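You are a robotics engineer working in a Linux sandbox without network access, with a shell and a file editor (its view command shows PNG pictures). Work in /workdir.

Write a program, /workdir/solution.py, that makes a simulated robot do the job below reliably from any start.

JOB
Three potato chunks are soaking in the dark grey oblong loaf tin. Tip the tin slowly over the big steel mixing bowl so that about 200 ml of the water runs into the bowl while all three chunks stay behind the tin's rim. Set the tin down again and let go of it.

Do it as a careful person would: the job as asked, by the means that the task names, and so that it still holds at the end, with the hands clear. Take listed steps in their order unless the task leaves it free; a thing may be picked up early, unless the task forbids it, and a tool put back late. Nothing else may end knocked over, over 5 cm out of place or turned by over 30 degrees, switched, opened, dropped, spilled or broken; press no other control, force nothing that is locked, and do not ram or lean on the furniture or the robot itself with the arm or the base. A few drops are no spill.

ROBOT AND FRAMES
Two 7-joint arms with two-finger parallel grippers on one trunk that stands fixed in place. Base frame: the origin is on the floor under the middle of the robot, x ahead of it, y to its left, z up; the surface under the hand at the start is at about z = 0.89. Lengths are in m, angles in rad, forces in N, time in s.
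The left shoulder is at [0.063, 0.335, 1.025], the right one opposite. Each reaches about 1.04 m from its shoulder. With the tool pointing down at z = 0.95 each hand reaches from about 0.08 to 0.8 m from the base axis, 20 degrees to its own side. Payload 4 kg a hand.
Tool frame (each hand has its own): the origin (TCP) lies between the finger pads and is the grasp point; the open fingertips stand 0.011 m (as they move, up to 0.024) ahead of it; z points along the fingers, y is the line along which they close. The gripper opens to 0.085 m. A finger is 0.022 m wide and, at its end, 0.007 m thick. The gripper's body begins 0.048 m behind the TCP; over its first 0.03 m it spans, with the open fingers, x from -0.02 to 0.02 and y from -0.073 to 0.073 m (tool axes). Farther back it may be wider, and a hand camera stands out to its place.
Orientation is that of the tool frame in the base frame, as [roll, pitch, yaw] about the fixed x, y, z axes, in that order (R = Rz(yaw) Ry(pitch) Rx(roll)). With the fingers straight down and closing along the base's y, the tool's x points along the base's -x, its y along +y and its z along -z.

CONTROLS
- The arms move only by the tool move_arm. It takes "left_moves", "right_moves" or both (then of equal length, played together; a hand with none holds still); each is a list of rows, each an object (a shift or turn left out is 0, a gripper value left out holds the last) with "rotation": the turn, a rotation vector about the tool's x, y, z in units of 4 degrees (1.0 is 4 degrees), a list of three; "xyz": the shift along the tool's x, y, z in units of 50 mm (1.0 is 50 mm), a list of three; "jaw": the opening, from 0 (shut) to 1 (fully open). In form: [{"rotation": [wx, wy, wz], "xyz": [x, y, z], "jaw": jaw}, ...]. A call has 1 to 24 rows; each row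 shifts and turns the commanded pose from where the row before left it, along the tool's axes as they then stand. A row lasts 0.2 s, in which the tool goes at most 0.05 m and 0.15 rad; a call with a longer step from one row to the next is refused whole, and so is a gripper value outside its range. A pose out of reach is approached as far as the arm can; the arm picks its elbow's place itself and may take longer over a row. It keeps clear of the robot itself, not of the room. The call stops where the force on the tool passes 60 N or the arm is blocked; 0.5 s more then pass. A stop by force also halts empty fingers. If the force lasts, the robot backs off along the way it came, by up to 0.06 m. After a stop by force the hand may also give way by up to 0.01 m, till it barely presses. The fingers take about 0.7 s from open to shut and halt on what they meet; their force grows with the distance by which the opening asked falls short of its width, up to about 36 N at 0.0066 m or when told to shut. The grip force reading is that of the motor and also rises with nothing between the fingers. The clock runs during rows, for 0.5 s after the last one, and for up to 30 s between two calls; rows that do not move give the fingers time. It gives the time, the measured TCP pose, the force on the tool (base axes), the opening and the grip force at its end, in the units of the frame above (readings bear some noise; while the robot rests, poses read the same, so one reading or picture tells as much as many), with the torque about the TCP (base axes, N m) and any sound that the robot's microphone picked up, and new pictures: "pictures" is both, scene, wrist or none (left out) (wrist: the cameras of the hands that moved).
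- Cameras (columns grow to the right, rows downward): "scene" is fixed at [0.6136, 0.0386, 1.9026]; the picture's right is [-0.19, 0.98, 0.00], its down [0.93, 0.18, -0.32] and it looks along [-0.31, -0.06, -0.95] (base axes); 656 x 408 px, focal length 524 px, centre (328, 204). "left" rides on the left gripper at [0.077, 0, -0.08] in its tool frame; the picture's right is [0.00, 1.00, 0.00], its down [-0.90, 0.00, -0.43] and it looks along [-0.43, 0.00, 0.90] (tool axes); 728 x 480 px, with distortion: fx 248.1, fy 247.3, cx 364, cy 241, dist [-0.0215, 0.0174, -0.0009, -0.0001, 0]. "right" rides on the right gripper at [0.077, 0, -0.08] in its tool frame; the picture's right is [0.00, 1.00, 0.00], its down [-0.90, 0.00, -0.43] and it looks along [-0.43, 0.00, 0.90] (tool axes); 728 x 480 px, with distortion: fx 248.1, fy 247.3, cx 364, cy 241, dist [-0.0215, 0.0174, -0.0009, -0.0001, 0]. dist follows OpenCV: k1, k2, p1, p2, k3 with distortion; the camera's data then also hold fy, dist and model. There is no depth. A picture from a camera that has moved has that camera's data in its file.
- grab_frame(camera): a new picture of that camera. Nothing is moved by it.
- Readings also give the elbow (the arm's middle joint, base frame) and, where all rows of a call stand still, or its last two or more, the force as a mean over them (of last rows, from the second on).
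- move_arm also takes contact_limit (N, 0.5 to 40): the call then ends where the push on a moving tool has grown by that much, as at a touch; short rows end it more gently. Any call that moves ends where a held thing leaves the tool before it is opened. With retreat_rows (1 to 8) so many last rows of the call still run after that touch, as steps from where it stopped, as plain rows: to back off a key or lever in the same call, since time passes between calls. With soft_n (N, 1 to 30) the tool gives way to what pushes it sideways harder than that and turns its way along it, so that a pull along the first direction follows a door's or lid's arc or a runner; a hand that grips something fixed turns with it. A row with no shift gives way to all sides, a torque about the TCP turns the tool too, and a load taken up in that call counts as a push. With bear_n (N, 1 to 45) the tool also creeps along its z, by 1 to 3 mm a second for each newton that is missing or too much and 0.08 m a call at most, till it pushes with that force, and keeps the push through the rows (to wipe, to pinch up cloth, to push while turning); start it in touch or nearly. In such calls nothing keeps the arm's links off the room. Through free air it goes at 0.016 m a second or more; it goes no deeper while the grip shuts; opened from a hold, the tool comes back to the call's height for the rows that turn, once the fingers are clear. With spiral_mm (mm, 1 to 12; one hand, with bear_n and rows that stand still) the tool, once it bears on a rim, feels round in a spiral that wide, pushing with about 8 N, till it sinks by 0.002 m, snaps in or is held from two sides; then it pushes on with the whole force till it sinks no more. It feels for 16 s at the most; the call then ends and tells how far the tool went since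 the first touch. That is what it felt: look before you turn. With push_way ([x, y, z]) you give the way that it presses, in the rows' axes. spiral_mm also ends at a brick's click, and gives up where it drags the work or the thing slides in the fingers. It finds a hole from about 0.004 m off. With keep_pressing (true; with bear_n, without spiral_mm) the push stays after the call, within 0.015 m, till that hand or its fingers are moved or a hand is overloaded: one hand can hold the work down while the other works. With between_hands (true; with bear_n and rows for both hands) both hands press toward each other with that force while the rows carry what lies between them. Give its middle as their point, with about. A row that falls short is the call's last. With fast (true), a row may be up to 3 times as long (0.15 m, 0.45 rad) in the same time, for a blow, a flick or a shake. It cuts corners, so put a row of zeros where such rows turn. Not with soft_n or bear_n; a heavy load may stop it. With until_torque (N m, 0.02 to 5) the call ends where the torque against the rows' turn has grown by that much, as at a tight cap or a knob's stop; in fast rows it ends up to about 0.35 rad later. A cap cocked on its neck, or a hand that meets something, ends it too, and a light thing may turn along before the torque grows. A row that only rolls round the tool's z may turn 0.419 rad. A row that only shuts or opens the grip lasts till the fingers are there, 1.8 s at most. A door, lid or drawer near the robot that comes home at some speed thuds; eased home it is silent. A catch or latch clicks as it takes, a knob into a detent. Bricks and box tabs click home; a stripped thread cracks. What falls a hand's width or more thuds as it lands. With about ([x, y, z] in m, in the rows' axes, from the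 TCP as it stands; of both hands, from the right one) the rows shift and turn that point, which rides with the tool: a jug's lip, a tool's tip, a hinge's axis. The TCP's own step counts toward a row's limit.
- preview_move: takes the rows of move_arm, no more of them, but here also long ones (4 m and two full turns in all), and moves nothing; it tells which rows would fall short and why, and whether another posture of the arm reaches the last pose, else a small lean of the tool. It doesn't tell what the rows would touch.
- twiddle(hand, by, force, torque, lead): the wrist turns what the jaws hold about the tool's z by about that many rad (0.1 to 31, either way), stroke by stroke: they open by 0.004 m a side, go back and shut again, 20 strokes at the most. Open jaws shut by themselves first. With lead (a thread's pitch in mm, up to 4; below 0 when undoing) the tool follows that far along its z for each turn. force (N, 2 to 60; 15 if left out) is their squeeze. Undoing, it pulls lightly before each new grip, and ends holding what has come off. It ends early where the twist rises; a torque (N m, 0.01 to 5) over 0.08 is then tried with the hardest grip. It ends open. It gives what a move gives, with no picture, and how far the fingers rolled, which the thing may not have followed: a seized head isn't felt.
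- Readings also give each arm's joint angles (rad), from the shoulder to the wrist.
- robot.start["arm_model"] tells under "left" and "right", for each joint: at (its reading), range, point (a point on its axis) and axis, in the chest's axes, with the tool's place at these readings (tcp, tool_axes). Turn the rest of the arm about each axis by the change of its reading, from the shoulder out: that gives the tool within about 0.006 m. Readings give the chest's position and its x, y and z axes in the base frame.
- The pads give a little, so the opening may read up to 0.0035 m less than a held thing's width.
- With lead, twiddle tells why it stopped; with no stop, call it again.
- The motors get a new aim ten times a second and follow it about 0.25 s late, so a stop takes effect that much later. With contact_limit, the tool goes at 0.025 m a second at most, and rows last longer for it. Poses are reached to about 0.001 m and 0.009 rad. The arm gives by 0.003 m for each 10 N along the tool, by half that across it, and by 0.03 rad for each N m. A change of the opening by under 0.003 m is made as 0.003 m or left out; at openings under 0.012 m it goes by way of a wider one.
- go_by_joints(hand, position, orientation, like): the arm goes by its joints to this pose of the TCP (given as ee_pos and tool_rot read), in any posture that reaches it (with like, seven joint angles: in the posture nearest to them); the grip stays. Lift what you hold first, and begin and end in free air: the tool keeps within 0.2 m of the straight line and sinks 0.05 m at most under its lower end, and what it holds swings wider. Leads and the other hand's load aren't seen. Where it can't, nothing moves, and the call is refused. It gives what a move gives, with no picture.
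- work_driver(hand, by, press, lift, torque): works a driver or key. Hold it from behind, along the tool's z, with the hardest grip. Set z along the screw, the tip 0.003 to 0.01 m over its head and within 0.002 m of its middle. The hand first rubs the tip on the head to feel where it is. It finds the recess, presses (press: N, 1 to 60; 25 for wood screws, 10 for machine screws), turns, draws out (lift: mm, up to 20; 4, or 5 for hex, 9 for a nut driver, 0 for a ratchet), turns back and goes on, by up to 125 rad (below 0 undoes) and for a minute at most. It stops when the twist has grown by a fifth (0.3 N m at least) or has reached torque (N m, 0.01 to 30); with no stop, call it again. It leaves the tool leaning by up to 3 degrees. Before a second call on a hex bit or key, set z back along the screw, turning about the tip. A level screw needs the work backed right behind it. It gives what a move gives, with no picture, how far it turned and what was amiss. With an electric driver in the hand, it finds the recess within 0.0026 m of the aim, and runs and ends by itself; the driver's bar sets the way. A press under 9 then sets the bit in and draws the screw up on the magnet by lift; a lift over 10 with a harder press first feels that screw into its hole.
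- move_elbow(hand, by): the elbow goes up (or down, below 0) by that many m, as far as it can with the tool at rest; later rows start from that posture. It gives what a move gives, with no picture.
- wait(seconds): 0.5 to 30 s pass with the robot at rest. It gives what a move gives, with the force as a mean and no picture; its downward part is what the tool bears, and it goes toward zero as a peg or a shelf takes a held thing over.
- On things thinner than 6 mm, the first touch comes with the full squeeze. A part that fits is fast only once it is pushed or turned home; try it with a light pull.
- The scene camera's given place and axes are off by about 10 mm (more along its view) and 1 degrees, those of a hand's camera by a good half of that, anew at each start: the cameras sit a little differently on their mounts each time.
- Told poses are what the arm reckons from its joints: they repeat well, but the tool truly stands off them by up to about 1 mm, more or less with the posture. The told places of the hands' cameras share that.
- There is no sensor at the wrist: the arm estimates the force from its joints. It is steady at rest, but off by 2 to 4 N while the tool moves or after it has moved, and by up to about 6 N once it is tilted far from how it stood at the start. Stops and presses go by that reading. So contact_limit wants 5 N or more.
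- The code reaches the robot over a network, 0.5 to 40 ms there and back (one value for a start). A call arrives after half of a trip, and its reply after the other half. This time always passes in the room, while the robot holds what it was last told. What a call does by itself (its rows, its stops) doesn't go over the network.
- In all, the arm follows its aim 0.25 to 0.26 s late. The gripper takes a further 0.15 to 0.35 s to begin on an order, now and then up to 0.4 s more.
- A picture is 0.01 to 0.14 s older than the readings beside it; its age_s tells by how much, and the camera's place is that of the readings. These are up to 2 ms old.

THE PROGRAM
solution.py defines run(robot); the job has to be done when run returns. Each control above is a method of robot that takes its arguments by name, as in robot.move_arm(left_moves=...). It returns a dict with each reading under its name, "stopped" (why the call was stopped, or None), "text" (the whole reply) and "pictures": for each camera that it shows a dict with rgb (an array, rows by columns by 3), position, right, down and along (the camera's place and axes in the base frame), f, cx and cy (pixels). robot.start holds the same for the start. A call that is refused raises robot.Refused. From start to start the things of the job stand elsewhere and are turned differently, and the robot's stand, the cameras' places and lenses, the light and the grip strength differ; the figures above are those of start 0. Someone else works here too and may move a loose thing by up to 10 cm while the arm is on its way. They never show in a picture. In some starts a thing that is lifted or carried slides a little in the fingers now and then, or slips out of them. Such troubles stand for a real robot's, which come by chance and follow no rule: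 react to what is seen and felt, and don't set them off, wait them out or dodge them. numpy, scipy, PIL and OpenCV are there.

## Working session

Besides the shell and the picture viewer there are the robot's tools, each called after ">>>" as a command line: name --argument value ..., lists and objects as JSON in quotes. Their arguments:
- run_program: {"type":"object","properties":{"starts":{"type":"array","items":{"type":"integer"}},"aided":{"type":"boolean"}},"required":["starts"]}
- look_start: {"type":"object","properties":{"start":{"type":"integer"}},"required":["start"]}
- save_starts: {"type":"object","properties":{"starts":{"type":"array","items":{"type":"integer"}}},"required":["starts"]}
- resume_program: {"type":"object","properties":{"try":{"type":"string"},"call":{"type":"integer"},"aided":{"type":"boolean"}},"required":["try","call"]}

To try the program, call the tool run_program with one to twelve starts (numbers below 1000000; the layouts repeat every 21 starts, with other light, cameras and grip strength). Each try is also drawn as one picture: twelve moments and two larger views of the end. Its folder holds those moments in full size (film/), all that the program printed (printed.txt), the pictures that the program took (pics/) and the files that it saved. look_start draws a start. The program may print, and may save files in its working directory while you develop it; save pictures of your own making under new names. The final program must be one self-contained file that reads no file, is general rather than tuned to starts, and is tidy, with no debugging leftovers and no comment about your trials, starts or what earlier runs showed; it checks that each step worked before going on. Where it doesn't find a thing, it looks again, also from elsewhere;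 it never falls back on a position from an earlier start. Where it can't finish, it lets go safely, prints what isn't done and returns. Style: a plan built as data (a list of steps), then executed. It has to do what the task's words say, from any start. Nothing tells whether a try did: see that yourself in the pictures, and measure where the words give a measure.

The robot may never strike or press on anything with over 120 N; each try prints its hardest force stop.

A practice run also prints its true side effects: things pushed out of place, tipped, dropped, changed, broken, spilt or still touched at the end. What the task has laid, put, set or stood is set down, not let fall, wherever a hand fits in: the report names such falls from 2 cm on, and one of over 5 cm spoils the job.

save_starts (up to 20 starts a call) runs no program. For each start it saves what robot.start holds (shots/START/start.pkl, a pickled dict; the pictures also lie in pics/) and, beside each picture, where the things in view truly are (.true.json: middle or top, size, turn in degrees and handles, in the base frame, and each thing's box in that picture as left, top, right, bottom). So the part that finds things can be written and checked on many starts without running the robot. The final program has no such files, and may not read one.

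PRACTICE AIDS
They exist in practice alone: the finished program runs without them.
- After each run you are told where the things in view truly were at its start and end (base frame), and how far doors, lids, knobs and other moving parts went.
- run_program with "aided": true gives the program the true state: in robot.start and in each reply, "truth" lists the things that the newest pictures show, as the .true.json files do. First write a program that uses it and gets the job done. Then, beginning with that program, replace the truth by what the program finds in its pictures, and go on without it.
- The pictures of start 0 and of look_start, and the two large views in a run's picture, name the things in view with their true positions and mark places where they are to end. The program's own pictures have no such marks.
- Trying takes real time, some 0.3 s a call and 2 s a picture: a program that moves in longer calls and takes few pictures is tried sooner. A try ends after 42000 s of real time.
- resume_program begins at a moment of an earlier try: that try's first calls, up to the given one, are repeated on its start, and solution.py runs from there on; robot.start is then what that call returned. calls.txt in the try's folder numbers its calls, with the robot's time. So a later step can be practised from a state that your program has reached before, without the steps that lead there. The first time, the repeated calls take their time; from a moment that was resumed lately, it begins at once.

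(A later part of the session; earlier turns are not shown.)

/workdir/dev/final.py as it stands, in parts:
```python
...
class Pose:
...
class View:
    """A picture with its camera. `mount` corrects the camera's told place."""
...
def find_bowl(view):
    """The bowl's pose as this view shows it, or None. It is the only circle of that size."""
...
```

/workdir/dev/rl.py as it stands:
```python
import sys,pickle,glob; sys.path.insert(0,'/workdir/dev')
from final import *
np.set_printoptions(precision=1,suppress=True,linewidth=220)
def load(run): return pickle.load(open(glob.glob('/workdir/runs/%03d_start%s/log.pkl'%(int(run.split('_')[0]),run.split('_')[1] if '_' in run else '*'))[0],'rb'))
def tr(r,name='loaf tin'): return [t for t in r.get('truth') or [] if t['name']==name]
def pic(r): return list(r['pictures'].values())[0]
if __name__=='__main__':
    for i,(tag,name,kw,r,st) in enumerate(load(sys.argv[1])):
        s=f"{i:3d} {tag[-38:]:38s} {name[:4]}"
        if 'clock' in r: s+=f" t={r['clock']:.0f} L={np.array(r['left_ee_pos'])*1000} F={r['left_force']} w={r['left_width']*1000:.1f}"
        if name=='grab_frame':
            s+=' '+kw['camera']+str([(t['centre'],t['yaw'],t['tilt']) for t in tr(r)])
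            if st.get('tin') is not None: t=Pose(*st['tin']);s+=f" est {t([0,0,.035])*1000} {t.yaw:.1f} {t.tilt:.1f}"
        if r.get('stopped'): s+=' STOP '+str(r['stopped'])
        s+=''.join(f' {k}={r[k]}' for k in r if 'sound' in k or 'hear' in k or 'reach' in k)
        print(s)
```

>>> run_program --starts '[1,3,5,8,9,10]' --aided true

```text
start 1: the program ran to its end; ended at 734 s after 365 calls; force stops 0; side effects: spilled 188 ml or g; mixing bowl was pushed out of place; something was spilt; picture: runs/011_start1/film.png
truly, at the start (base frame, m): loaf tin middle [0.48, 0.17, 0.925], turned 180.0 degrees; steel mixing bowl middle [0.482, -0.125, 0.952], turned 87.0 degrees; potato chunk middle [0.416, 0.168, 0.907], turned -179.0 degrees; potato chunk middle [0.481, 0.168, 0.91], turned 179.0 degrees; potato chunk middle [0.546, 0.169, 0.909], turned 180.0 degrees; wire clasp middle [0.73, -0.237, 1.029], turned to 0.0 degrees (shut 0.0, open 150.0); rosemary sprig middle [0.496, -0.453, 0.966], turned 134.0 degrees; red onion slice middle [0.535, -0.416, 0.938], turned -153.0 degrees
truly, at the end (base frame, m): loaf tin middle [0.493, 0.321, 0.925], turned -174.0 degrees; steel mixing bowl middle [0.418, -0.312, 0.952], turned 2.0 degrees; rosemary sprig middle [0.494, -0.457, 0.966], turned 140.0 degrees; orange pepper strip middle [0.461, -0.478, 0.948], turned 161.0 degrees; green pepper strip middle [0.414, -0.468, 0.938], turned 179.0 degrees; rosemary sprig middle [0.371, -0.496, 0.958], turned 17.0 degrees; red onion slice middle [0.535, -0.416, 0.938], turned -153.0 degrees; red pepper strip middle [0.431, -0.496, 0.945], turned -143.0 degrees; potato chunk middle [0.404, -0.487, 0.939], turned 109.0 degrees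; red onion slice middle [0.545, -0.428, 0.936], turned 133.0 degrees; potato chunk middle [0.502, -0.471, 0.932], turned -15.0 degrees; white onion slice middle [0.483, -0.51, 0.946], turned -86.0 degrees; rosemary sprig middle [0.372, -0.528, 0.965], turned -93.0 degrees; potato chunk middle [0.577, 0.342, 0.909], turned -159.0 degrees; potato chunk middle [0.542, 0.298, 0.909], turned -176.0 degrees; potato chunk middle [0.55, -0.476, 0.944], turned -33.0 degrees
truly, parts that move: wire clasp turns from 0 (shut) to 150 (open) degrees: 0 at the start, 0 to 0 on the way, 0 at the end; salt jar lid turns from 0 (shut) to 125 (open) degrees: -0 at the start, -0 to -0 on the way, -0 at the end; cutlery drawer slides from 0 (shut) to 400 (open) mm: 0 at the start, 0 to 0 on the way, 0 at the end
Step 'pour': the bowl has been moved.
The tin has swung by 5 degrees in the fingers.
The tin has swung by 4 degrees in the fingers.
The tin has swung by 5 degrees in the fingers.
Step 'pour': the bowl has been moved.
The tin has swung by 5 degrees in the fingers.
The tin has swung by 3 degrees in the fingers.
The tin has swung by 3 degrees in the fingers.
Step 'pour': the bowl has been moved.
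The tin has swung by 3 degrees in the fingers.
Step 'pour': the bowl has been moved.
The tin has swung by 2 degrees in the fingers.
Step 'pour': the bowl has been moved.
The tin has swung by 5 degrees in the fingers.
Step 'carry': the bowl does not stay under the tin.
Not done: carry the tin over the bowl; pour 200 ml into the bowl; tip the tin back; set the tin down; let go of the tin; confirm the amount and the chunks.

start 3: the program ran to its end; ended at 525 s after 254 calls; force stops 0; side effects: loaf tin tipped; spilled 449 ml or g; something was spilt; picture: runs/011_start3/film.png
truly, at the start (base frame, m): loaf tin middle [0.43, 0.22, 0.925], turned 180.0 degrees; steel mixing bowl middle [0.435, -0.11, 0.952], turned 2.0 degrees; potato chunk middle [0.367, 0.218, 0.907], turned -180.0 degrees; potato chunk middle [0.431, 0.218, 0.91], turned 179.0 degrees; potato chunk middle [0.496, 0.219, 0.909], turned -180.0 degrees; wire clasp middle [0.68, -0.187, 1.029], turned to 0.0 degrees (shut 0.0, open 150.0); rosemary sprig middle [0.447, -0.403, 0.966], turned 134.0 degrees; red onion slice middle [0.485, -0.366, 0.938], turned -153.0 degrees; salt jar lid middle [0.704, -0.238, 1.03], turned to -0.0 degrees (shut 0.0, open 125.0); red onion slice middle [0.495, -0.378, 0.936], turned 134.0 degrees; potato chunk middle [0.454, -0.384, 0.923], turned 114.0 degrees; green pepper strip middle [0.364, -0.418, 0.939], turned 178.0 degrees; potato chunk middle [0.411, -0.412, 0.931], turned -125.0 degrees; orange pepper strip middle [0.411, -0.428, 0.948], turned 161.0 degrees; potato chunk middle [0.528, -0.377, 0.934], turned -58.0 degrees; rosemary sprig middle [0.321, -0.446, 0.958], turned 16.0 degrees
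truly, at the end (base frame, m): loaf tin middle [0.418, 0.258, 0.945], turned -170.0 degrees; steel mixing bowl middle [0.435, -0.11, 0.952], turned 2.0 degrees; rosemary sprig middle [0.447, -0.403, 0.966], turned 134.0 degrees; red onion slice middle [0.485, -0.366, 0.938], turned -153.0 degrees; red onion slice middle [0.495, -0.378, 0.936], turned 134.0 degrees; potato chunk middle [0.454, -0.384, 0.923], turned 114.0 degrees; wire clasp middle [0.68, -0.187, 1.029], turned to 0.0 degrees (shut 0.0, open 150.0); orange pepper strip middle [0.411, -0.428, 0.948], turned 161.0 degrees; potato chunk middle [0.528, -0.377, 0.934], turned -58.0 degrees; potato chunk middle [0.411, -0.412, 0.931], turned -125.0 degrees; green pepper strip middle [0.364, -0.418, 0.939], turned 178.0 degrees; potato chunk middle [0.452, -0.42, 0.933], turned -14.0 degrees; potato chunk middle [0.5, -0.426, 0.944], turned -33.0 degrees; tomato wedge middle [0.517, -0.407, 0.928], turned -26.0 degrees; salt jar lid middle [0.704, -0.238, 1.03], turned to -0.0 degrees (shut 0.0, open 125.0); rosemary sprig middle [0.321, -0.446, 0.958], turned 16.0 degrees
truly, parts that move: wire clasp turns from 0 (shut) to 150 (open) degrees: 0 at the start, 0 to 0 on the way, 0 at the end; salt jar lid turns from 0 (shut) to 125 (open) degrees: -0 at the start, -0 to -0 on the way, -0 at the end
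The tin has swung by 6 degrees in the fingers.
Step 'pour': the bowl has been moved.
The tin has swung by 5 degrees in the fingers.
The tin has swung by 4 degrees in the fingers.
Step 'pour': the bowl has been moved.
The tin has swung by 3 degrees in the fingers.
The tin has swung by 3 degrees in the fingers.
The tin has swung by 4 degrees in the fingers.
The tin has swung by 4 degrees in the fingers.
The tin has swung by 2 degrees in the fingers.
Step 'pour': the bowl has been moved.
The tin has swung by 3 degrees in the fingers.
Step 'pour': the bowl has been moved.
The tin has swung by 5 degrees in the fingers.
Step 'lift': the tin slipped out of the fingers.
Step 'find': the left hand did not get to its place (out of reach).
Step 'find': the left hand did not get to its place (out of reach).
Not done: find the tin and the bowl; get a view into the bowl; measure the water in the tin; grip the tin's wall; lift the tin; carry the tin over the bowl; pour 200 ml into the bowl; tip the tin back; set the tin down; let go of the tin; confirm the amount and the chunks.

start 5: the program ran to its end; ended at 324 s after 164 calls; force stops 0; side effects: spilled 5 ml or g; mixing bowl was pushed out of place; something was spilt; picture: runs/011_start5/film.png
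truly, at the start (base frame, m): loaf tin middle [0.48, 0.17, 0.925], turned 180.0 degrees; steel mixing bowl middle [0.492, -0.144, 0.952], turned 5.0 degrees; potato chunk middle [0.481, 0.168, 0.91], turned 180.0 degrees; potato chunk middle [0.546, 0.168, 0.909], turned 180.0 degrees; rosemary sprig middle [0.496, -0.453, 0.966], turned 134.0 degrees; green pepper strip middle [0.414, -0.468, 0.939], turned 178.0 degrees; rosemary sprig middle [0.371, -0.496, 0.958], turned 16.0 degrees; red onion slice middle [0.535, -0.416, 0.938], turned -153.0 degrees
truly, at the end (base frame, m): loaf tin middle [0.473, 0.243, 0.925], turned 179.0 degrees; steel mixing bowl middle [0.537, -0.248, 0.952], turned 30.0 degrees; potato chunk middle [0.482, 0.213, 0.907], turned -168.0 degrees; potato chunk middle [0.521, 0.215, 0.91], turned -168.0 degrees; rosemary sprig middle [0.496, -0.453, 0.966], turned 134.0 degrees; potato chunk middle [0.56, 0.218, 0.909], turned -169.0 degrees; wire clasp middle [0.73, -0.237, 1.029], turned to 0.0 degrees (shut 0.0, open 150.0); potato chunk middle [0.504, -0.434, 0.923], turned 114.0 degrees; potato chunk middle [0.578, -0.427, 0.934], turned -58.0 degrees; orange pepper strip middle [0.461, -0.478, 0.948], turned 161.0 degrees; potato chunk middle [0.461, -0.462, 0.931], turned -125.0 degrees; salt jar lid middle [0.753, -0.288, 1.03], turned to -0.0 degrees (shut 0.0, open 125.0); potato chunk middle [0.502, -0.47, 0.933], turned -14.0 degrees; potato chunk middle [0.55, -0.476, 0.944], turned -33.0 degrees; tomato wedge middle [0.567, -0.457, 0.928], turned -26.0 degrees; red pepper strip middle [0.431, -0.496, 0.945], turned -143.0 degrees
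truly, parts that move: wire clasp turns from 0 (shut) to 150 (open) degrees: 0 at the start, 0 to 0 on the way, 0 at the end; salt jar lid turns from 0 (shut) to 125 (open) degrees: -0 at the start, -0 to -0 on the way, -0 at the end
By the tin's level, 165 ml have been poured.
Step 'confirm': that is too little.
Step 'carry': the bowl does not stay under the tin.
Not done: carry the tin over the bowl; pour 200 ml into the bowl; tip the tin back; set the tin down; let go of the tin; confirm the amount and the chunks.

start 8: the program ran to its end; ended at 650 s after 302 calls; force stops 0; side effects: none; picture: runs/011_start8/film.png
truly, at the start (base frame, m): loaf tin middle [0.43, 0.22, 0.925], turned 180.0 degrees; steel mixing bowl middle [0.467, -0.089, 0.952], turned -93.0 degrees; potato chunk middle [0.366, 0.218, 0.907], turned -179.0 degrees; potato chunk middle [0.431, 0.218, 0.91], turned 179.0 degrees; potato chunk middle [0.496, 0.218, 0.909], turned -180.0 degrees; wire clasp middle [0.68, -0.187, 1.029], turned to 0.0 degrees (shut 0.0, open 150.0); rosemary sprig middle [0.447, -0.403, 0.966], turned 134.0 degrees; red onion slice middle [0.485, -0.366, 0.938], turned -153.0 degrees; red onion slice middle [0.495, -0.378, 0.936], turned 134.0 degrees; red onion slice middle [0.429, -0.389, 0.921], turned 9.0 degrees; potato chunk middle [0.454, -0.384, 0.923], turned 114.0 degrees; green pepper strip middle [0.364, -0.418, 0.939], turned 178.0 degrees; potato chunk middle [0.411, -0.412, 0.931], turned -125.0 degrees; orange pepper strip middle [0.411, -0.428, 0.948], turned 161.0 degrees; salt jar lid middle [0.704, -0.238, 1.03], turned to -0.0 degrees (shut 0.0, open 125.0); rosemary sprig middle [0.321, -0.446, 0.958],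 turned 16.0 degrees
truly, at the end (base frame, m): loaf tin middle [0.432, 0.229, 0.925], turned 179.0 degrees; steel mixing bowl middle [0.467, -0.089, 0.952], turned -93.0 degrees; potato chunk middle [0.425, 0.199, 0.909], turned -163.0 degrees; potato chunk middle [0.385, 0.204, 0.91], turned -173.0 degrees; potato chunk middle [0.349, 0.202, 0.907], turned -171.0 degrees; wire clasp middle [0.68, -0.187, 1.029], turned to 0.0 degrees (shut 0.0, open 150.0); red onion slice middle [0.485, -0.366, 0.938], turned -153.0 degrees; red onion slice middle [0.495, -0.378, 0.936], turned 134.0 degrees; salt jar lid middle [0.704, -0.238, 1.03], turned to -0.0 degrees (shut 0.0, open 125.0); potato chunk middle [0.528, -0.377, 0.934], turned -58.0 degrees; potato chunk middle [0.5, -0.426, 0.944], turned -33.0 degrees; tomato wedge middle [0.517, -0.407, 0.928], turned -26.0 degrees; green pepper strip middle [0.364, -0.418, 0.939], turned 178.0 degrees; red pepper strip middle [0.381, -0.446, 0.945], turned -143.0 degrees; red pepper strip middle [0.475, -0.443, 0.932], turned -49.0 degrees; lamb piece middle [0.501, -0.41, 0.908], turned 170.0 degrees
truly, parts that move: wire clasp turns from 0 (shut) to 150 (open) degrees: 0 at the start, 0 to 0 on the way, 0 at the end; salt jar lid turns from 0 (shut) to 125 (open) degrees: -0 at the start, -0 to -0 on the way, -0 at the end
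Step 'pour': the bowl has been moved.
Step 'pour': the bowl has been moved.
Step 'pour': the bowl has been moved.
Step 'pour': the bowl has been moved.
Step 'pour': the bowl has been moved.
Step 'carry': the bowl does not stay under the tin.
Not done: carry the tin over the bowl; pour 200 ml into the bowl; tip the tin back; set the tin down; let go of the tin; confirm the amount and the chunks.

start 9: the program ran to its end; ended at 764 s after 363 calls; force stops 0; side effects: none; picture: runs/011_start9/film.png
truly, at the start (base frame, m): loaf tin middle [0.48, 0.17, 0.925], turned 180.0 degrees; steel mixing bowl middle [0.484, -0.172, 0.952], turned 23.0 degrees; potato chunk middle [0.416, 0.168, 0.907], turned -179.0 degrees; potato chunk middle [0.481, 0.168, 0.91], turned 179.0 degrees; potato chunk middle [0.546, 0.169, 0.909], turned 180.0 degrees; rosemary sprig middle [0.496, -0.453, 0.966], turned 134.0 degrees; green pepper strip middle [0.414, -0.468, 0.939], turned 178.0 degrees; rosemary sprig middle [0.371, -0.496, 0.958], turned 16.0 degrees; red onion slice middle [0.535, -0.416, 0.938], turned -153.0 degrees; potato chunk middle [0.461, -0.462, 0.931], turned -125.0 degrees; orange pepper strip middle [0.461, -0.478, 0.948], turned 161.0 degrees; potato chunk middle [0.404, -0.487, 0.939], turned 109.0 degrees; potato chunk middle [0.504, -0.434, 0.923], turned 114.0 degrees; potato chunk middle [0.366, -0.496, 0.931], turned -56.0 degrees; red pepper strip middle [0.431, -0.496, 0.945], turned -143.0 degrees; red onion slice middle [0.545, -0.428, 0.936], turned 134.0 degrees
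truly, at the end (base frame, m): loaf tin middle [0.451, 0.265, 0.925], turned 180.0 degrees; steel mixing bowl middle [0.484, -0.173, 0.952], turned 23.0 degrees; potato chunk middle [0.45, 0.238, 0.91], turned -167.0 degrees; potato chunk middle [0.384, 0.236, 0.907], turned -167.0 degrees; rosemary sprig middle [0.496, -0.453, 0.966], turned 134.0 degrees; red onion slice middle [0.535, -0.416, 0.938], turned -153.0 degrees; red onion slice middle [0.545, -0.428, 0.936], turned 134.0 degrees; potato chunk middle [0.535, 0.235, 0.909], turned -160.0 degrees; potato chunk middle [0.504, -0.434, 0.923], turned 114.0 degrees; orange pepper strip middle [0.461, -0.478, 0.948], turned 161.0 degrees; potato chunk middle [0.461, -0.462, 0.931], turned -125.0 degrees; green pepper strip middle [0.414, -0.468, 0.939], turned 178.0 degrees; potato chunk middle [0.578, -0.427, 0.934], turned -58.0 degrees; potato chunk middle [0.502, -0.47, 0.933], turned -14.0 degrees; potato chunk middle [0.55, -0.476, 0.944], turned -33.0 degrees; rosemary sprig middle [0.371, -0.496, 0.958], turned 16.0 degrees
truly, parts that move: wire clasp turns from 0 (shut) to 150 (open) degrees: 0 at the start, 0 to 0 on the way, 0 at the end
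Step 'lift': the tin slipped out of the fingers.
Step 'pour': the bowl has been moved.
The tin has swung by 7 degrees in the fingers.
The tin has swung by 11 degrees in the fingers.
The tin has swung by 3 degrees in the fingers.
Step 'pour': the bowl has been moved.
The tin has swung by 6 degrees in the fingers.
The tin has swung by 2 degrees in the fingers.
Step 'pour': the bowl has been moved.
The tin has swung by 6 degrees in the fingers.
Step 'pour': the bowl has been moved.
The tin has swung by 3 degrees in the fingers.
Step 'pour': the bowl has been moved.
The tin has swung by 6 degrees in the fingers.
The tin has swung by 11 degrees in the fingers.
Step 'pour': the bowl has been moved.
The tin has swung by 3 degrees in the fingers.
Not done: pour 200 ml into the bowl; tip the tin back; set the tin down; let go of the tin; confirm the amount and the chunks.

start 10: the program ran to its end; ended at 675 s after 307 calls; force stops 0; side effects: none; picture: runs/011_start10/film.png
truly, at the start (base frame, m): loaf tin middle [0.48, 0.17, 0.925], turned 180.0 degrees; steel mixing bowl middle [0.484, -0.117, 0.952], turned -16.0 degrees; potato chunk middle [0.481, 0.169, 0.91], turned 180.0 degrees; potato chunk middle [0.546, 0.168, 0.909], turned 180.0 degrees; rosemary sprig middle [0.496, -0.453, 0.966], turned 134.0 degrees; wire clasp middle [0.73, -0.237, 1.029], turned to 0.0 degrees (shut 0.0, open 150.0); red onion slice middle [0.535, -0.416, 0.938], turned -153.0 degrees; green pepper strip middle [0.414, -0.468, 0.939], turned 178.0 degrees; rosemary sprig middle [0.371, -0.496, 0.958], turned 16.0 degrees
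truly, at the end (base frame, m): loaf tin middle [0.483, 0.175, 0.925], turned 178.0 degrees; steel mixing bowl middle [0.484, -0.117, 0.952], turned -16.0 degrees; potato chunk middle [0.4, 0.186, 0.907], turned 166.0 degrees; potato chunk middle [0.467, 0.147, 0.909], turned -179.0 degrees; potato chunk middle [0.429, 0.156, 0.91], turned 165.0 degrees; wire clasp middle [0.73, -0.237, 1.029], turned to 0.0 degrees (shut 0.0, open 150.0); salt jar lid middle [0.753, -0.288, 1.03], turned to -0.0 degrees (shut 0.0, open 125.0); salt jar middle [0.754, -0.288, 0.954], turned -155.0 degrees; wooden spoon middle [0.77, 0.41, 0.898], turned -172.0 degrees; roasting pan middle [0.471, -0.596, 0.927], turned -156.0 degrees; square plate middle [0.8, 0.085, 0.903], turned -168.0 degrees
truly, parts that move: wire clasp turns from 0 (shut) to 150 (open) degrees: 0 at the start, 0 to 0 on the way, 0 at the end; salt jar lid turns from 0 (shut) to 125 (open) degrees: -0 at the start, -0 to -0 on the way, -0 at the end; cutlery drawer slides from 0 (shut) to 400 (open) mm: 0 at the start, 0 to 0 on the way, 0 at the end
Step 'pour': the bowl has been moved.
Step 'pour': the bowl has been moved.
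Step 'pour': the bowl has been moved.
Step 'pour': the bowl has been moved.
Step 'pour': the bowl has been moved.
Step 'pour': the bowl has been moved.
Step 'pour': the bowl has been moved.
Not done: pour 200 ml into the bowl; tip the tin back; set the tin down; let go of the tin; confirm the amount and the chunks.
```

```bash
cd /workdir/dev; cat > v1.py <<'E'
from rl import *
for run in sys.argv[1:]:
    L=load(run);print('==',run);n=0
    for i,(tag,name,kw,r,st) in enumerate(L):
        if name=='grab_frame' and kw['camera']=='right' and 'grip' not in tag and 'set_down' not in tag:
            b=find_bowl(View(pic(r)));k=tr(r,'steel mixing bowl');n+=1
            if n>9: break
            print(i,tag[:30],'true',k and k[0]['centre'],'est',st['bowl'][0]*1000,'now',b and b.p*1000)
E
python v1.py 11_1 11_5 11_10; python rl.py 11_5 | sed -n '25,200p' | grep -v wait | cut -c1-170 | tail -62
```

```text
== 11_1
3 watch true [0.482, -0.125, 0.952] est [ 480.5 -123.7  897.2] now [ 478.5 -120.3  889.6]
21 carry/watch true [0.482, -0.125, 0.952] est [ 478.5 -120.3  889.6] now [ 478.8 -120.1  889.4]
24 carry/track_tin true [0.482, -0.125, 0.952] est [ 478.8 -120.1  889.4] now [ 479.2 -120.5  889.7]
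28 carry/track_tin true [0.482, -0.125, 0.952] est [ 478.8 -120.1  889.4] now [ 478.8 -120.9  890.3]
34 pour/hold_back/track_tin true [0.482, -0.125, 0.952] est [ 478.8 -120.1  889.4] now None
64 watch true [0.482, -0.125, 0.952] est [ 478.8 -120.1  889.4] now [ 478.7 -120.3  889.6]
82 carry/watch true [0.482, -0.125, 0.952] est [ 478.7 -120.3  889.6] now [ 478.7 -120.2  889.5]
86 carry/track_tin true [0.482, -0.125, 0.952] est [ 478.7 -120.2  889.5] now [ 479.4 -120.8  891.1]
91 pour/hold_back/track_tin true [0.482, -0.125, 0.952] est [ 478.7 -120.2  889.5] now [ 479.1 -120.7  889. ]
== 11_5
3 watch true [0.492, -0.144, 0.952] est [ 486.5 -144.9  894.7] now [ 493.  -150.   895.1]
21 carry/watch true [0.492, -0.144, 0.952] est [ 493.  -150.   895.1] now [ 493.1 -150.1  894.7]
24 carry/track_tin true [0.492, -0.144, 0.952] est [ 493.1 -150.1  894.7] now [ 493.4 -150.3  895.4]
28 pour/hold_back/track_tin true [0.492, -0.144, 0.952] est [ 493.1 -150.1  894.7] now [ 493.5 -150.5  894.9]
36 pour/hold_back/track_tin true [0.492, -0.144, 0.952] est [ 493.1 -150.1  894.7] now [ 492.6 -150.2  891. ]
43 pour/hold_back/track_tin true [0.492, -0.144, 0.952] est [ 493.1 -150.1  894.7] now [ 492.7 -150.2  891.2]
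74 carry/watch true [0.492, -0.144, 0.952] est [ 493.1 -150.1  894.7] now [ 493.1 -150.1  894.7]
77 carry/track_tin true [0.491, -0.131, 0.954] est [ 493.1 -150.1  894.7] now [ 496.4 -136.3  888.5]
81 carry/track_tin true [0.491, -0.131, 0.954] est [ 493.1 -150.1  894.7] now [ 493.3 -135.   893. ]
== 11_10
3 watch true [0.484, -0.117, 0.952] est [ 481.6 -109.5  898.6] now [ 483.9 -127.2  901. ]
21 carry/watch true [0.484, -0.117, 0.952] est [ 483.9 -127.2  901. ] now [ 484.  -127.6  900.9]
24 carry/track_tin true [0.484, -0.117, 0.952] est [ 484.  -127.6  900.9] now [ 484.3 -127.8  901. ]
28 pour/hold_back/track_tin true [0.484, -0.117, 0.952] est [ 484.  -127.6  900.9] now [ 485.9 -128.   892.8]
36 pour/hold_back/track_tin true [0.484, -0.117, 0.952] est [ 484.  -127.6  900.9] now [693.2  23.5 888.6]
51 watch true [0.484, -0.117, 0.952] est [ 484.  -127.6  900.9] now [ 483.8 -127.4  901.3]
69 carry/watch true [0.484, -0.117, 0.952] est [ 483.8 -127.4  901.3] now [ 484.2 -127.5  901.2]
72 carry/track_tin true [0.484, -0.117, 0.952] est [ 484.2 -127.5  901.2] now [ 486.4 -128.3  888.6]
77 pour/hold_back/track_tin true [0.484, -0.117, 0.952] est [ 484.2 -127.5  901.2] now [686.3  15.4 895.6]
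 71 lift/bring_to/bring                    move t=184 L=[ 460.7  225.5 1096.5] F=[-0.3, -0.3, -8.2] w=10.5
 72 carry/watch                            move t=185 L=[ 460.9  225.5 1096.6] F=[-0.2, -0.3, -8.4] w=10.5
 74 carry/watch                            grab right[([0.474, 0.171, 1.067], 177.0, 10)] est [ 479.4  171.4 1095.6] -1.1 0.7
 75 carry/bring_to/bring                   move t=192 L=[ 528.8  -32.9 1096.4] F=[0.0, 1.0, -4.4] w=10.0
 77 carry/track_tin                        grab right[([0.562, -0.078, 1.061], -158.0, 13)] est [ 569.3  -73.3 1096.1] 25.0 1.0
 79 carry/track_tin                        move t=195 L=[ 529.5  -32.7 1097.3] F=[1.5, 1.2, -3.8] w=10.0
 81 carry/track_tin                        grab right[([0.562, -0.078, 1.061], -158.0, 13)] est [ 569.9  -73.3 1096.5] 24.7 0.7
 83 carry/track_tin                        move t=199 L=[ 529.5  -32.8 1097.3] F=[1.4, 1.1, -4.3] w=10.0
 84 carry/bring_to/bring                   move t=204 L=[ 460.1  224.2 1096.2] F=[-0.6, -0.6, -7.1] w=10.0
 85 carry/watch                            move t=205 L=[ 460.   223.9 1096.5] F=[-0.6, -0.7, -7.0] w=10.0
 87 carry/watch                            grab right[([0.468, 0.17, 1.054], 176.0, 16)] est [ 478.8  170.2 1094.6] -1.1 0.3
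 88 carry/bring_to/bring                   move t=210 L=[ 500.    92.  1096.4] F=[-0.5, 0.1, -6.8] w=10.0
 89 carry/bring_to/bring                   move t=213 L=[ 545.3  -40.4 1095.8] F=[0.6, 1.0, -6.1] w=10.0
 91 carry/track_tin                        grab right[([0.576, -0.086, 1.055], -158.0, 15)] est [ 586.1  -80.5 1094.6] 25.4 0.1
 93 carry/track_tin                        move t=217 L=[ 545.2  -39.9 1096.4] F=[0.0, 0.8, -5.5] w=10.0
 95 carry/track_tin                        grab right[([0.577, -0.085, 1.055], -158.0, 15)] est [ 585.9  -80.  1095.1] 25.2 0.1
 97 carry/track_tin                        move t=221 L=[ 545.2  -39.9 1096.5] F=[-0.2, 0.9, -5.4] w=10.0
 98 carry/bring_to/bring                   move t=224 L=[ 501.4   94.  1096.4] F=[0.2, -0.4, -7.4] w=10.0
 99 carry/bring_to/bring                   move t=227 L=[ 462.   224.7 1095.4] F=[0.3, -0.4, -6.8] w=10.0
100 carry/watch                            move t=228 L=[ 462.   224.7 1095.5] F=[0.3, -0.7, -7.5] w=10.0
102 carry/watch                            grab right[([0.47, 0.171, 1.054], 176.0, 15)] est [ 480.3  170.5 1094.6] -1.5 0.5
103 carry/bring_to/bring                   move t=235 L=[ 544.5  -37.5 1096.4] F=[0.1, 0.9, -4.6] w=10.0
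105 carry/track_tin                        grab right[([0.576, -0.083, 1.055], -158.0, 15)] est [ 584.8  -78.1 1095.3] 24.7 0.3
107 carry/track_tin                        move t=239 L=[ 544.7  -37.4 1096.1] F=[0.4, 0.6, -5.2] w=10.0
109 carry/track_tin                        grab right[([0.576, -0.083, 1.055], -158.0, 15)] est [ 585.  -78. 1095.] 24.7 0.3
111 carry/track_tin                        move t=242 L=[ 544.8  -37.5 1096. ] F=[0.5, 0.7, -5.1] w=10.0
112 carry/bring_to/bring                   move t=248 L=[ 460.9  224.2 1097.3] F=[-0.5, 0.3, -5.8] w=10.5
113 carry/watch                            move t=249 L=[ 460.9  224.1 1097.4] F=[-0.6, 0.3, -5.7] w=10.5
115 carry/watch                            grab right[([0.469, 0.172, 1.047], 176.0, 18)] est [ 479.5  170.1 1095.7] -1.2 0.3
116 carry/bring_to/bring                   move t=254 L=[ 505.7   91.1 1097.4] F=[0.1, 1.0, -6.9] w=10.5
117 carry/bring_to/bring                   move t=257 L=[ 555.6  -40.3 1103.2] F=[-0.5, 5.2, 2.4] w=10.5
119 carry/track_tin                        grab right[([0.586, -0.087, 1.055], -158.0, 17)] est [ 596.7  -80.1 1103.4] 25.8 1.5
121 carry/track_tin                        move t=260 L=[ 555.6  -40.5 1103.1] F=[-0.2, 4.4, 1.9] w=10.5
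123 carry/track_tin                        grab right[([0.586, -0.087, 1.055], -158.0, 17)] est [ 596.7  -80.3 1103.4] 25.8 1.5
125 carry/track_tin                        move t=264 L=[ 555.5  -40.6 1102.9] F=[-0.3, 4.4, 2.0] w=10.5
126 carry/bring_to/bring                   move t=267 L=[ 507.    91.8 1096.6] F=[-1.0, 0.3, -6.7] w=10.5
127 carry/bring_to/bring                   move t=270 L=[ 461.5  225.2 1095.8] F=[-0.8, -1.0, -7.4] w=10.5
128 put_back/set_down/bring_to/bring       move t=271 L=[ 461.7  224.2 1096.3] F=[-1.1, -0.8, -7.2] w=10.5
129 put_back/set_down/bring_to/bring       move t=276 L=[461.3 224.1 966.1] F=[-1.6, 0.1, -2.4] w=10.5
131 put_back/set_down/track_tin            grab right[([0.48, 0.162, 0.928], 177.0, 2)] est [479.3 169.8 965.8] -1.9 1.1
133 put_back/set_down/track_tin            move t=279 L=[461.4 224.1 966.1] F=[-1.2, -0.2, -2.9] w=10.5
135 put_back/set_down/track_tin            grab right[([0.48, 0.162, 0.928], 177.0, 2)] est [479.4 169.8 965.9] -1.8 1.1
137 put_back/set_down/track_tin            move t=283 L=[461.4 224.2 966.1] F=[-1.4, 0.4, -2.5] w=10.5
138 put_back/set_down/lower                move t=285 L=[461.6 223.8 962.6] F=[-0.8, -0.6, -1.3] w=10.5 STOP stopped in row 6 (left hand): the force on the tool changed b
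139 put_back/set_down/bring_to/bring       move t=288 L=[ 457.8  263.2 1096.7] F=[-0.7, 0.1, -7.3] w=10.0
140 put_back/set_down/bring_to/bring       move t=292 L=[457.9 263.4 968.4] F=[-0.5, 1.4, -0.4] w=10.5
142 put_back/set_down/track_tin            grab right[([0.479, 0.204, 0.928], 178.0, 3)] est [476.3 209.2 968.3] -1.4 1.3
144 put_back/set_down/track_tin            move t=296 L=[457.9 263.5 967.9] F=[-0.7, 1.3, -0.9] w=10.5
146 put_back/set_down/track_tin            grab right[([0.478, 0.203, 0.927], 178.0, 3)] est [476.4 209.3 968. ] -1.4 1.3
148 put_back/set_down/track_tin            move t=300 L=[457.9 263.4 967.7] F=[-0.1, 0.1, -3.6] w=10.5
149 put_back/set_down/lower                move t=301 L=[457.  264.3 962.9] F=[-1.3, 0.7, -2.1] w=10.5 STOP stopped in row 6 (left hand): the force on the tool changed by
150 put_back/set_down/bring_to/bring       move t=304 L=[ 454.5  301.5 1096. ] F=[-0.9, -0.2, -7.5] w=10.0
151 put_back/set_down/bring_to/bring       move t=308 L=[451.5 303.9 967.4] F=[-1.9, 3.7, 0.8] w=10.5
153 put_back/set_down/track_tin            grab right[([0.473, 0.244, 0.927], 179.0, 3)] est [470.2 249.9 967. ] -1.1 0.9
155 put_back/set_down/track_tin            move t=312 L=[451.7 303.6 967.1] F=[-1.4, 1.6, -2.1] w=10.5
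157 put_back/set_down/track_tin            grab right[([0.473, 0.244, 0.927], 179.0, 3)] est [470.4 249.5 966.6] -1.2 0.8
159 put_back/set_down/track_tin            move t=316 L=[451.7 303.5 966.9] F=[-0.3, 0.8, -3.3] w=10.5
160 put_back/set_down/lower                move t=317 L=[452.1 304.4 962.7] F=[-1.7, 0.6, -2.3] w=10.5 STOP stopped in row 5 (left hand): the force on the tool changed by
161 put_back                               move t=319 L=[452.1 304.3 962.6] F=[-1.7, 0.4, -3.0] w=10.5 STOP stopped in row 5 (left hand): the force on the tool changed by
162 put_back/let_go                        move t=321 L=[452.2 304.1 963.2] F=[-1.0, 0.3, 1.4] w=25.7
163 put_back/let_go                        move t=322 L=[ 452.1  321.8 1039.8] F=[0.1, 0.0, 1.9] w=25.7
164 clear_hand                             move t=324 L=[ 452.8  322.  1150.6] F=[-0.2, 0.5, 1.7] w=25.7
```

View /workdir/runs/011_start5/film.png

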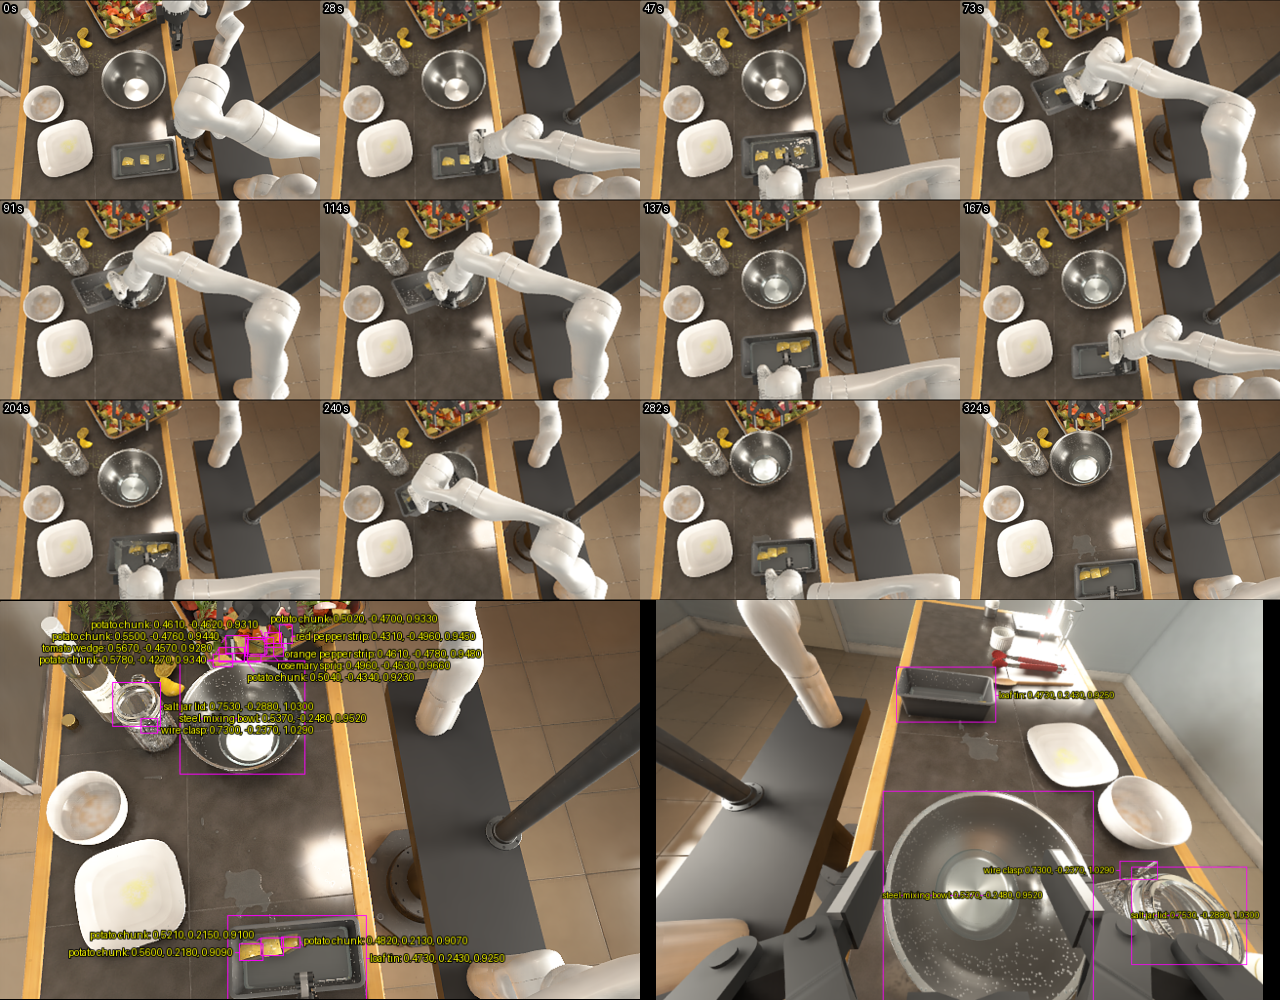

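```bash
cd /workdir/dev && cat > v2.py <<'E'
from rl import *
def inhand(L,i):
    tag,name,kw,r,st=L[i];k=tr(r)
    if not k or st.get('grasp') is None: return ''
    t=Pose(*st['tin']);d=(np.array(k[0]['centre'])-t([0,0,.035]))*1000
    return f"dz{d[2]:.0f} t{k[0]['tilt']-t.tilt:.0f}"
for run in sys.argv[1:]:
    L=load(run);print('\n==',run,end='');last=''
    for i,(tag,name,kw,r,st) in enumerate(L):
        step=tag.split('/')[0]
        if tag=='grip' and name=='move_arm' and kw.get('left_moves')==[{'jaw':0.0}]:
            print(f"\n#{i} t={r['clock']:.0f} g={r['left_grasp_force']} w={r['left_width']*1000:.1f}",end=' ');last='grip';w=r['left_width']
        elif st.get('grasp') is not None:
            if step!=last: print('|',step[:4],end=' ');last=step
            if 'clock' in r and abs(r['left_width']-w)>.00015: w=r['left_width'];print(f"w={w*1000:.1f}",end=' ')
            if 'clock' in r and step=='lift': print(f"[z{r['left_ee_pos'][2]*1000:.0f} F{r['left_force'][2]:.0f}]",end=' ')
            if name=='grab_frame': print('('+inhand(L,i)+')',end=' ')
            if r.get('stopped') and 'changed' not in r['stopped']: print('STOP',r['stopped'][:60],end=' ')
E
python v2.py 11_1 11_3 11_5 11_8 11_9 11_10
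```

```text
== 11_1
#16 t=38 g=26.9 w=6.4 | lift w=8.8 [z946 F-4] [z1096 F-10] | carr (dz-23 t4) (dz-23 t4) (dz-23 t4) | pour w=9.2 (dz-23 t2) | put_ w=9.7 (dz-23 t7) (dz-22 t6) (dz-22 t6) w=9.2 
#77 t=162 g=26.6 w=6.4 | lift [z946 F-11] [z1095 F-11] | carr (dz0 t-0) (dz-1 t-0) | pour (dz1 t-0) (dz-0 t-0) | put_ w=7.3 (dz-9 t5) 
#131 t=288 g=26.6 w=6.4 | lift [z945 F-10] w=6.8 [z1096 F-9] | carr (dz-5 t2) (dz-5 t2) | pour w=7.7 (dz-12 t-3) | put_ w=7.9 (dz-12 t4) w=7.7 
#178 t=389 g=26.9 w=6.4 | lift [z946 F-9] [z1096 F-9] | carr (dz-0 t0) (dz-0 t-0) | pour (dz-0 t0) | put_ w=6.8 (dz-4 t2) 
#223 t=483 g=26.4 w=6.4 | lift [z946 F-10] [z1097 F-9] | carr (dz0 t-0) (dz0 t-0) | pour (dz0 t-0) | put_ w=6.8 w=7.7 (dz-12 t6) 
#268 t=578 g=26.9 w=6.4 | lift w=6.8 [z946 F-8] w=9.9 [z1096 F-6] | carr (dz-38 t30) w=10.8 (dz-31 t22) (dz-31 t22) w=9.9 (dz-38 t25) w=10.3 (dz-34 t21) (dz-34 t21) w=9.9 (dz-45 t29) w=10.3 (dz-50 t34) (dz-50 t34) (dz-49 t35) (dz-49 t35) (dz-50 t35) (dz-50 t35) | put_ (dz-40 t-0) (dz-44 t-1) (dz-44 t-1) w=9.9 w=10.3 (dz-45 t-1) (dz-45 t-1) 
== 11_3
#16 t=37 g=31.8 w=6.4 | lift w=8.7 [z946 F-2] w=9.6 [z1097 F-8] | carr (dz-23 t5) (dz-23 t8) (dz-23 t8) | pour (dz-22 t1) | put_ (dz-21 t7) w=9.3 
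#64 t=132 g=32.0 w=6.4 | lift [z946 F-9] w=6.7 [z1096 F-7] | carr (dz-4 t3) (dz-3 t4) (dz-3 t-0) (dz-2 t-0) (dz-3 t-0) (dz-3 t-0) | pour (dz-3 t-0) | put_ w=7.2 (dz-5 t3) w=6.7 
#123 t=254 g=31.2 w=6.4 | lift [z945 F-10] [z1095 F-8] | carr (dz-3 t2) (dz-4 t3) w=6.7 (dz-5 t2) (dz-6 t4) (dz-5 t-0) w=7.2 (dz-8 t4) w=7.5 (dz-10 t3) (dz-10 t3) | pour (dz-10 t-0) | put_ (dz-10 t2) 
#192 t=398 g=31.4 w=6.4 | lift [z946 F-9] w=6.7 [z1096 F-9] | carr (dz-3 t1) (dz-3 t3) | pour (dz-3 t1) | put_ w=7.2 (dz-7 t4) 
#235 t=491 g=31.6 w=6.4 | lift w=9.6 [z947 F-5] w=0.0 [z1068 F1] STOP stopped in row 15 (left hand): the held thing left the tool; 
== 11_5
#16 t=41 g=36.6 w=6.5 | lift [z946 F-9] [z1097 F-8] | carr (dz-0 t-0) (dz0 t-0) | pour (dz0 t-0) (dz0 t0) (dz-0 t0) | leve | set_ (dz0 t-0) 
#69 t=178 g=36.6 w=6.5 | lift [z946 F-8] w=10.5 [z1096 F-8] | carr (dz-29 t9) w=10.0 (dz-35 t12) (dz-35 t12) (dz-41 t16) (dz-40 t15) (dz-40 t15) (dz-41 t15) (dz-40 t15) (dz-40 t15) w=10.5 (dz-49 t18) (dz-48 t16) (dz-48 t16) | put_ (dz-38 t1) (dz-38 t1) w=10.0 w=10.5 (dz-40 t2) (dz-41 t2) w=10.0 w=10.5 (dz-40 t2) (dz-40 t2) 
== 11_8
#16 t=38 g=25.8 w=6.5 | lift [z946 F-8] [z1095 F-11] | carr (dz-0 t-0) (dz-1 t-0) (dz-1 t-0) (dz-1 t-0) (dz-0 t-0) (dz-0 t-0) | pour (dz0 t0) (dz-1 t-0) | put_ (dz-1 t-0) 
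#82 t=188 g=25.7 w=6.5 | lift [z945 F-7] [z1096 F-8] | carr (dz-0 t-0) (dz1 t-0) (dz0 t0) (dz1 t-0) | pour (dz0 t-0) | put_ (dz0 t-0) 
#132 t=290 g=25.7 w=6.5 | lift [z946 F-8] [z1096 F-8] | carr (dz0 t0) (dz-0 t-0) | pour (dz1 t-0) | put_ (dz0 t-0) 
#174 t=378 g=25.9 w=6.5 | lift [z947 F-8] [z1096 F-8] | carr (dz0 t-1) (dz-0 t-0) | pour (dz-0 t-0) | put_ (dz0 t-0) 
#216 t=469 g=26.0 w=6.5 | lift [z946 F-8] [z1096 F-8] | carr (dz0 t-0) (dz-0 t-0) | pour (dz0 t-0) | put_ (dz1 t-0) 
#258 t=560 g=25.6 w=6.5 | lift [z946 F-7] [z1096 F-8] | carr (dz-0 t0) (dz-0 t-0) (dz-0 t-0) (dz-0 t-0) (dz0 t-0) (dz-0 t-0) (dz0 t-0) (dz1 t-0) | put_ (dz-0 t-0) 
== 11_9
#16 t=38 g=32.9 w=6.4 | lift w=9.2 [z947 F-8] w=0.0 [z1031 F-2] STOP stopped in row 11 (left hand): the held thing left the tool; 
#40 t=79 g=33.3 w=6.4 | lift [z946 F-10] [z1096 F-10] | carr (dz-0 t-0) (dz0 t-0) | pour (dz-0 t0) (dz1 t-0) | put_ w=6.9 (dz-4 t7) 
#94 t=207 g=33.6 w=6.0 | lift w=6.4 [z946 F-7] [z1095 F-8] | carr (dz-0 t-0) w=6.9 (dz-5 t11) (dz-4 t3) (dz-3 t3) | pour (dz-5 t-0) | put_ (dz-3 t1) 
#151 t=331 g=33.9 w=6.0 | lift w=6.4 [z946 F-7] [z1096 F-8] | carr (dz-2 t3) (dz-3 t6) w=6.9 (dz-3 t2) (dz-3 t3) | pour (dz-3 t-0) | put_ (dz-1 t1) 
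#207 t=449 g=33.5 w=6.0 | lift w=6.4 [z946 F-11] [z1096 F-9] | carr (dz-0 t-0) w=6.9 (dz-3 t6) | pour (dz-2 t0) | put_ (dz-3 t1) 
#252 t=545 g=34.4 w=6.0 | lift w=6.4 [z946 F-9] [z1096 F-10] | carr (dz-0 t-0) (dz-2 t3) | pour (dz-1 t0) | put_ w=6.9 (dz-3 t5) 
#298 t=644 g=33.5 w=6.4 | lift [z947 F-8] w=10.3 [z1095 F-10] | carr (dz-29 t14) w=10.8 (dz-29 t16) (dz-29 t16) | pour w=11.3 w=10.8 (dz-30 t-8) | put_ w=11.3 w=11.5 (dz-27 t7) (dz-27 t7) w=11.3 w=9.9 (dz-27 t6) (dz-27 t6) w=11.3 w=11.5 w=9.9 (dz-26 t6) (dz-26 t6) w=11.5 
== 11_10
#16 t=39 g=23.6 w=6.4 | lift [z946 F-9] [z1097 F-9] | carr (dz-1 t0) (dz-0 t-0) | pour (dz-0 t0) (dz0 t0) | put_ (dz-0 t-0) 
#64 t=152 g=24.0 w=6.4 | lift [z946 F-11] [z1096 F-8] | carr (dz-0 t-0) (dz-1 t-0) | pour (dz-0 t0) | put_ (dz-0 t-0) 
#106 t=239 g=23.6 w=6.4 | lift [z946 F-9] [z1096 F-6] | carr (dz-1 t-1) (dz-1 t-0) | pour (dz-0 t-0) | put_ (dz-1 t-0) 
#147 t=325 g=23.4 w=6.0 | lift w=6.4 [z946 F-6] [z1095 F-8] | carr (dz0 t-0) (dz0 t-0) | pour (dz-1 t1) | put_ (dz0 t-0) 
#189 t=413 g=23.2 w=6.0 | lift w=6.4 [z946 F-11] [z1096 F-8] | carr (dz0 t-0) (dz0 t-0) | pour (dz0 t1) | put_ (dz-0 t-0) 
#231 t=502 g=23.5 w=6.4 | lift [z947 F-9] [z1095 F-6] | carr (dz0 t0) (dz-1 t-0) | pour (dz-0 t1) (dz-0 t0) | put_ (dz-0 t-0) 
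#280 t=613 g=23.8 w=6.0 | lift w=6.4 [z946 F-8] [z1096 F-8] | carr (dz-0 t-0) (dz-0 t-0) | pour (dz-0 t-0) | put_ (dz0 t-1) 
```

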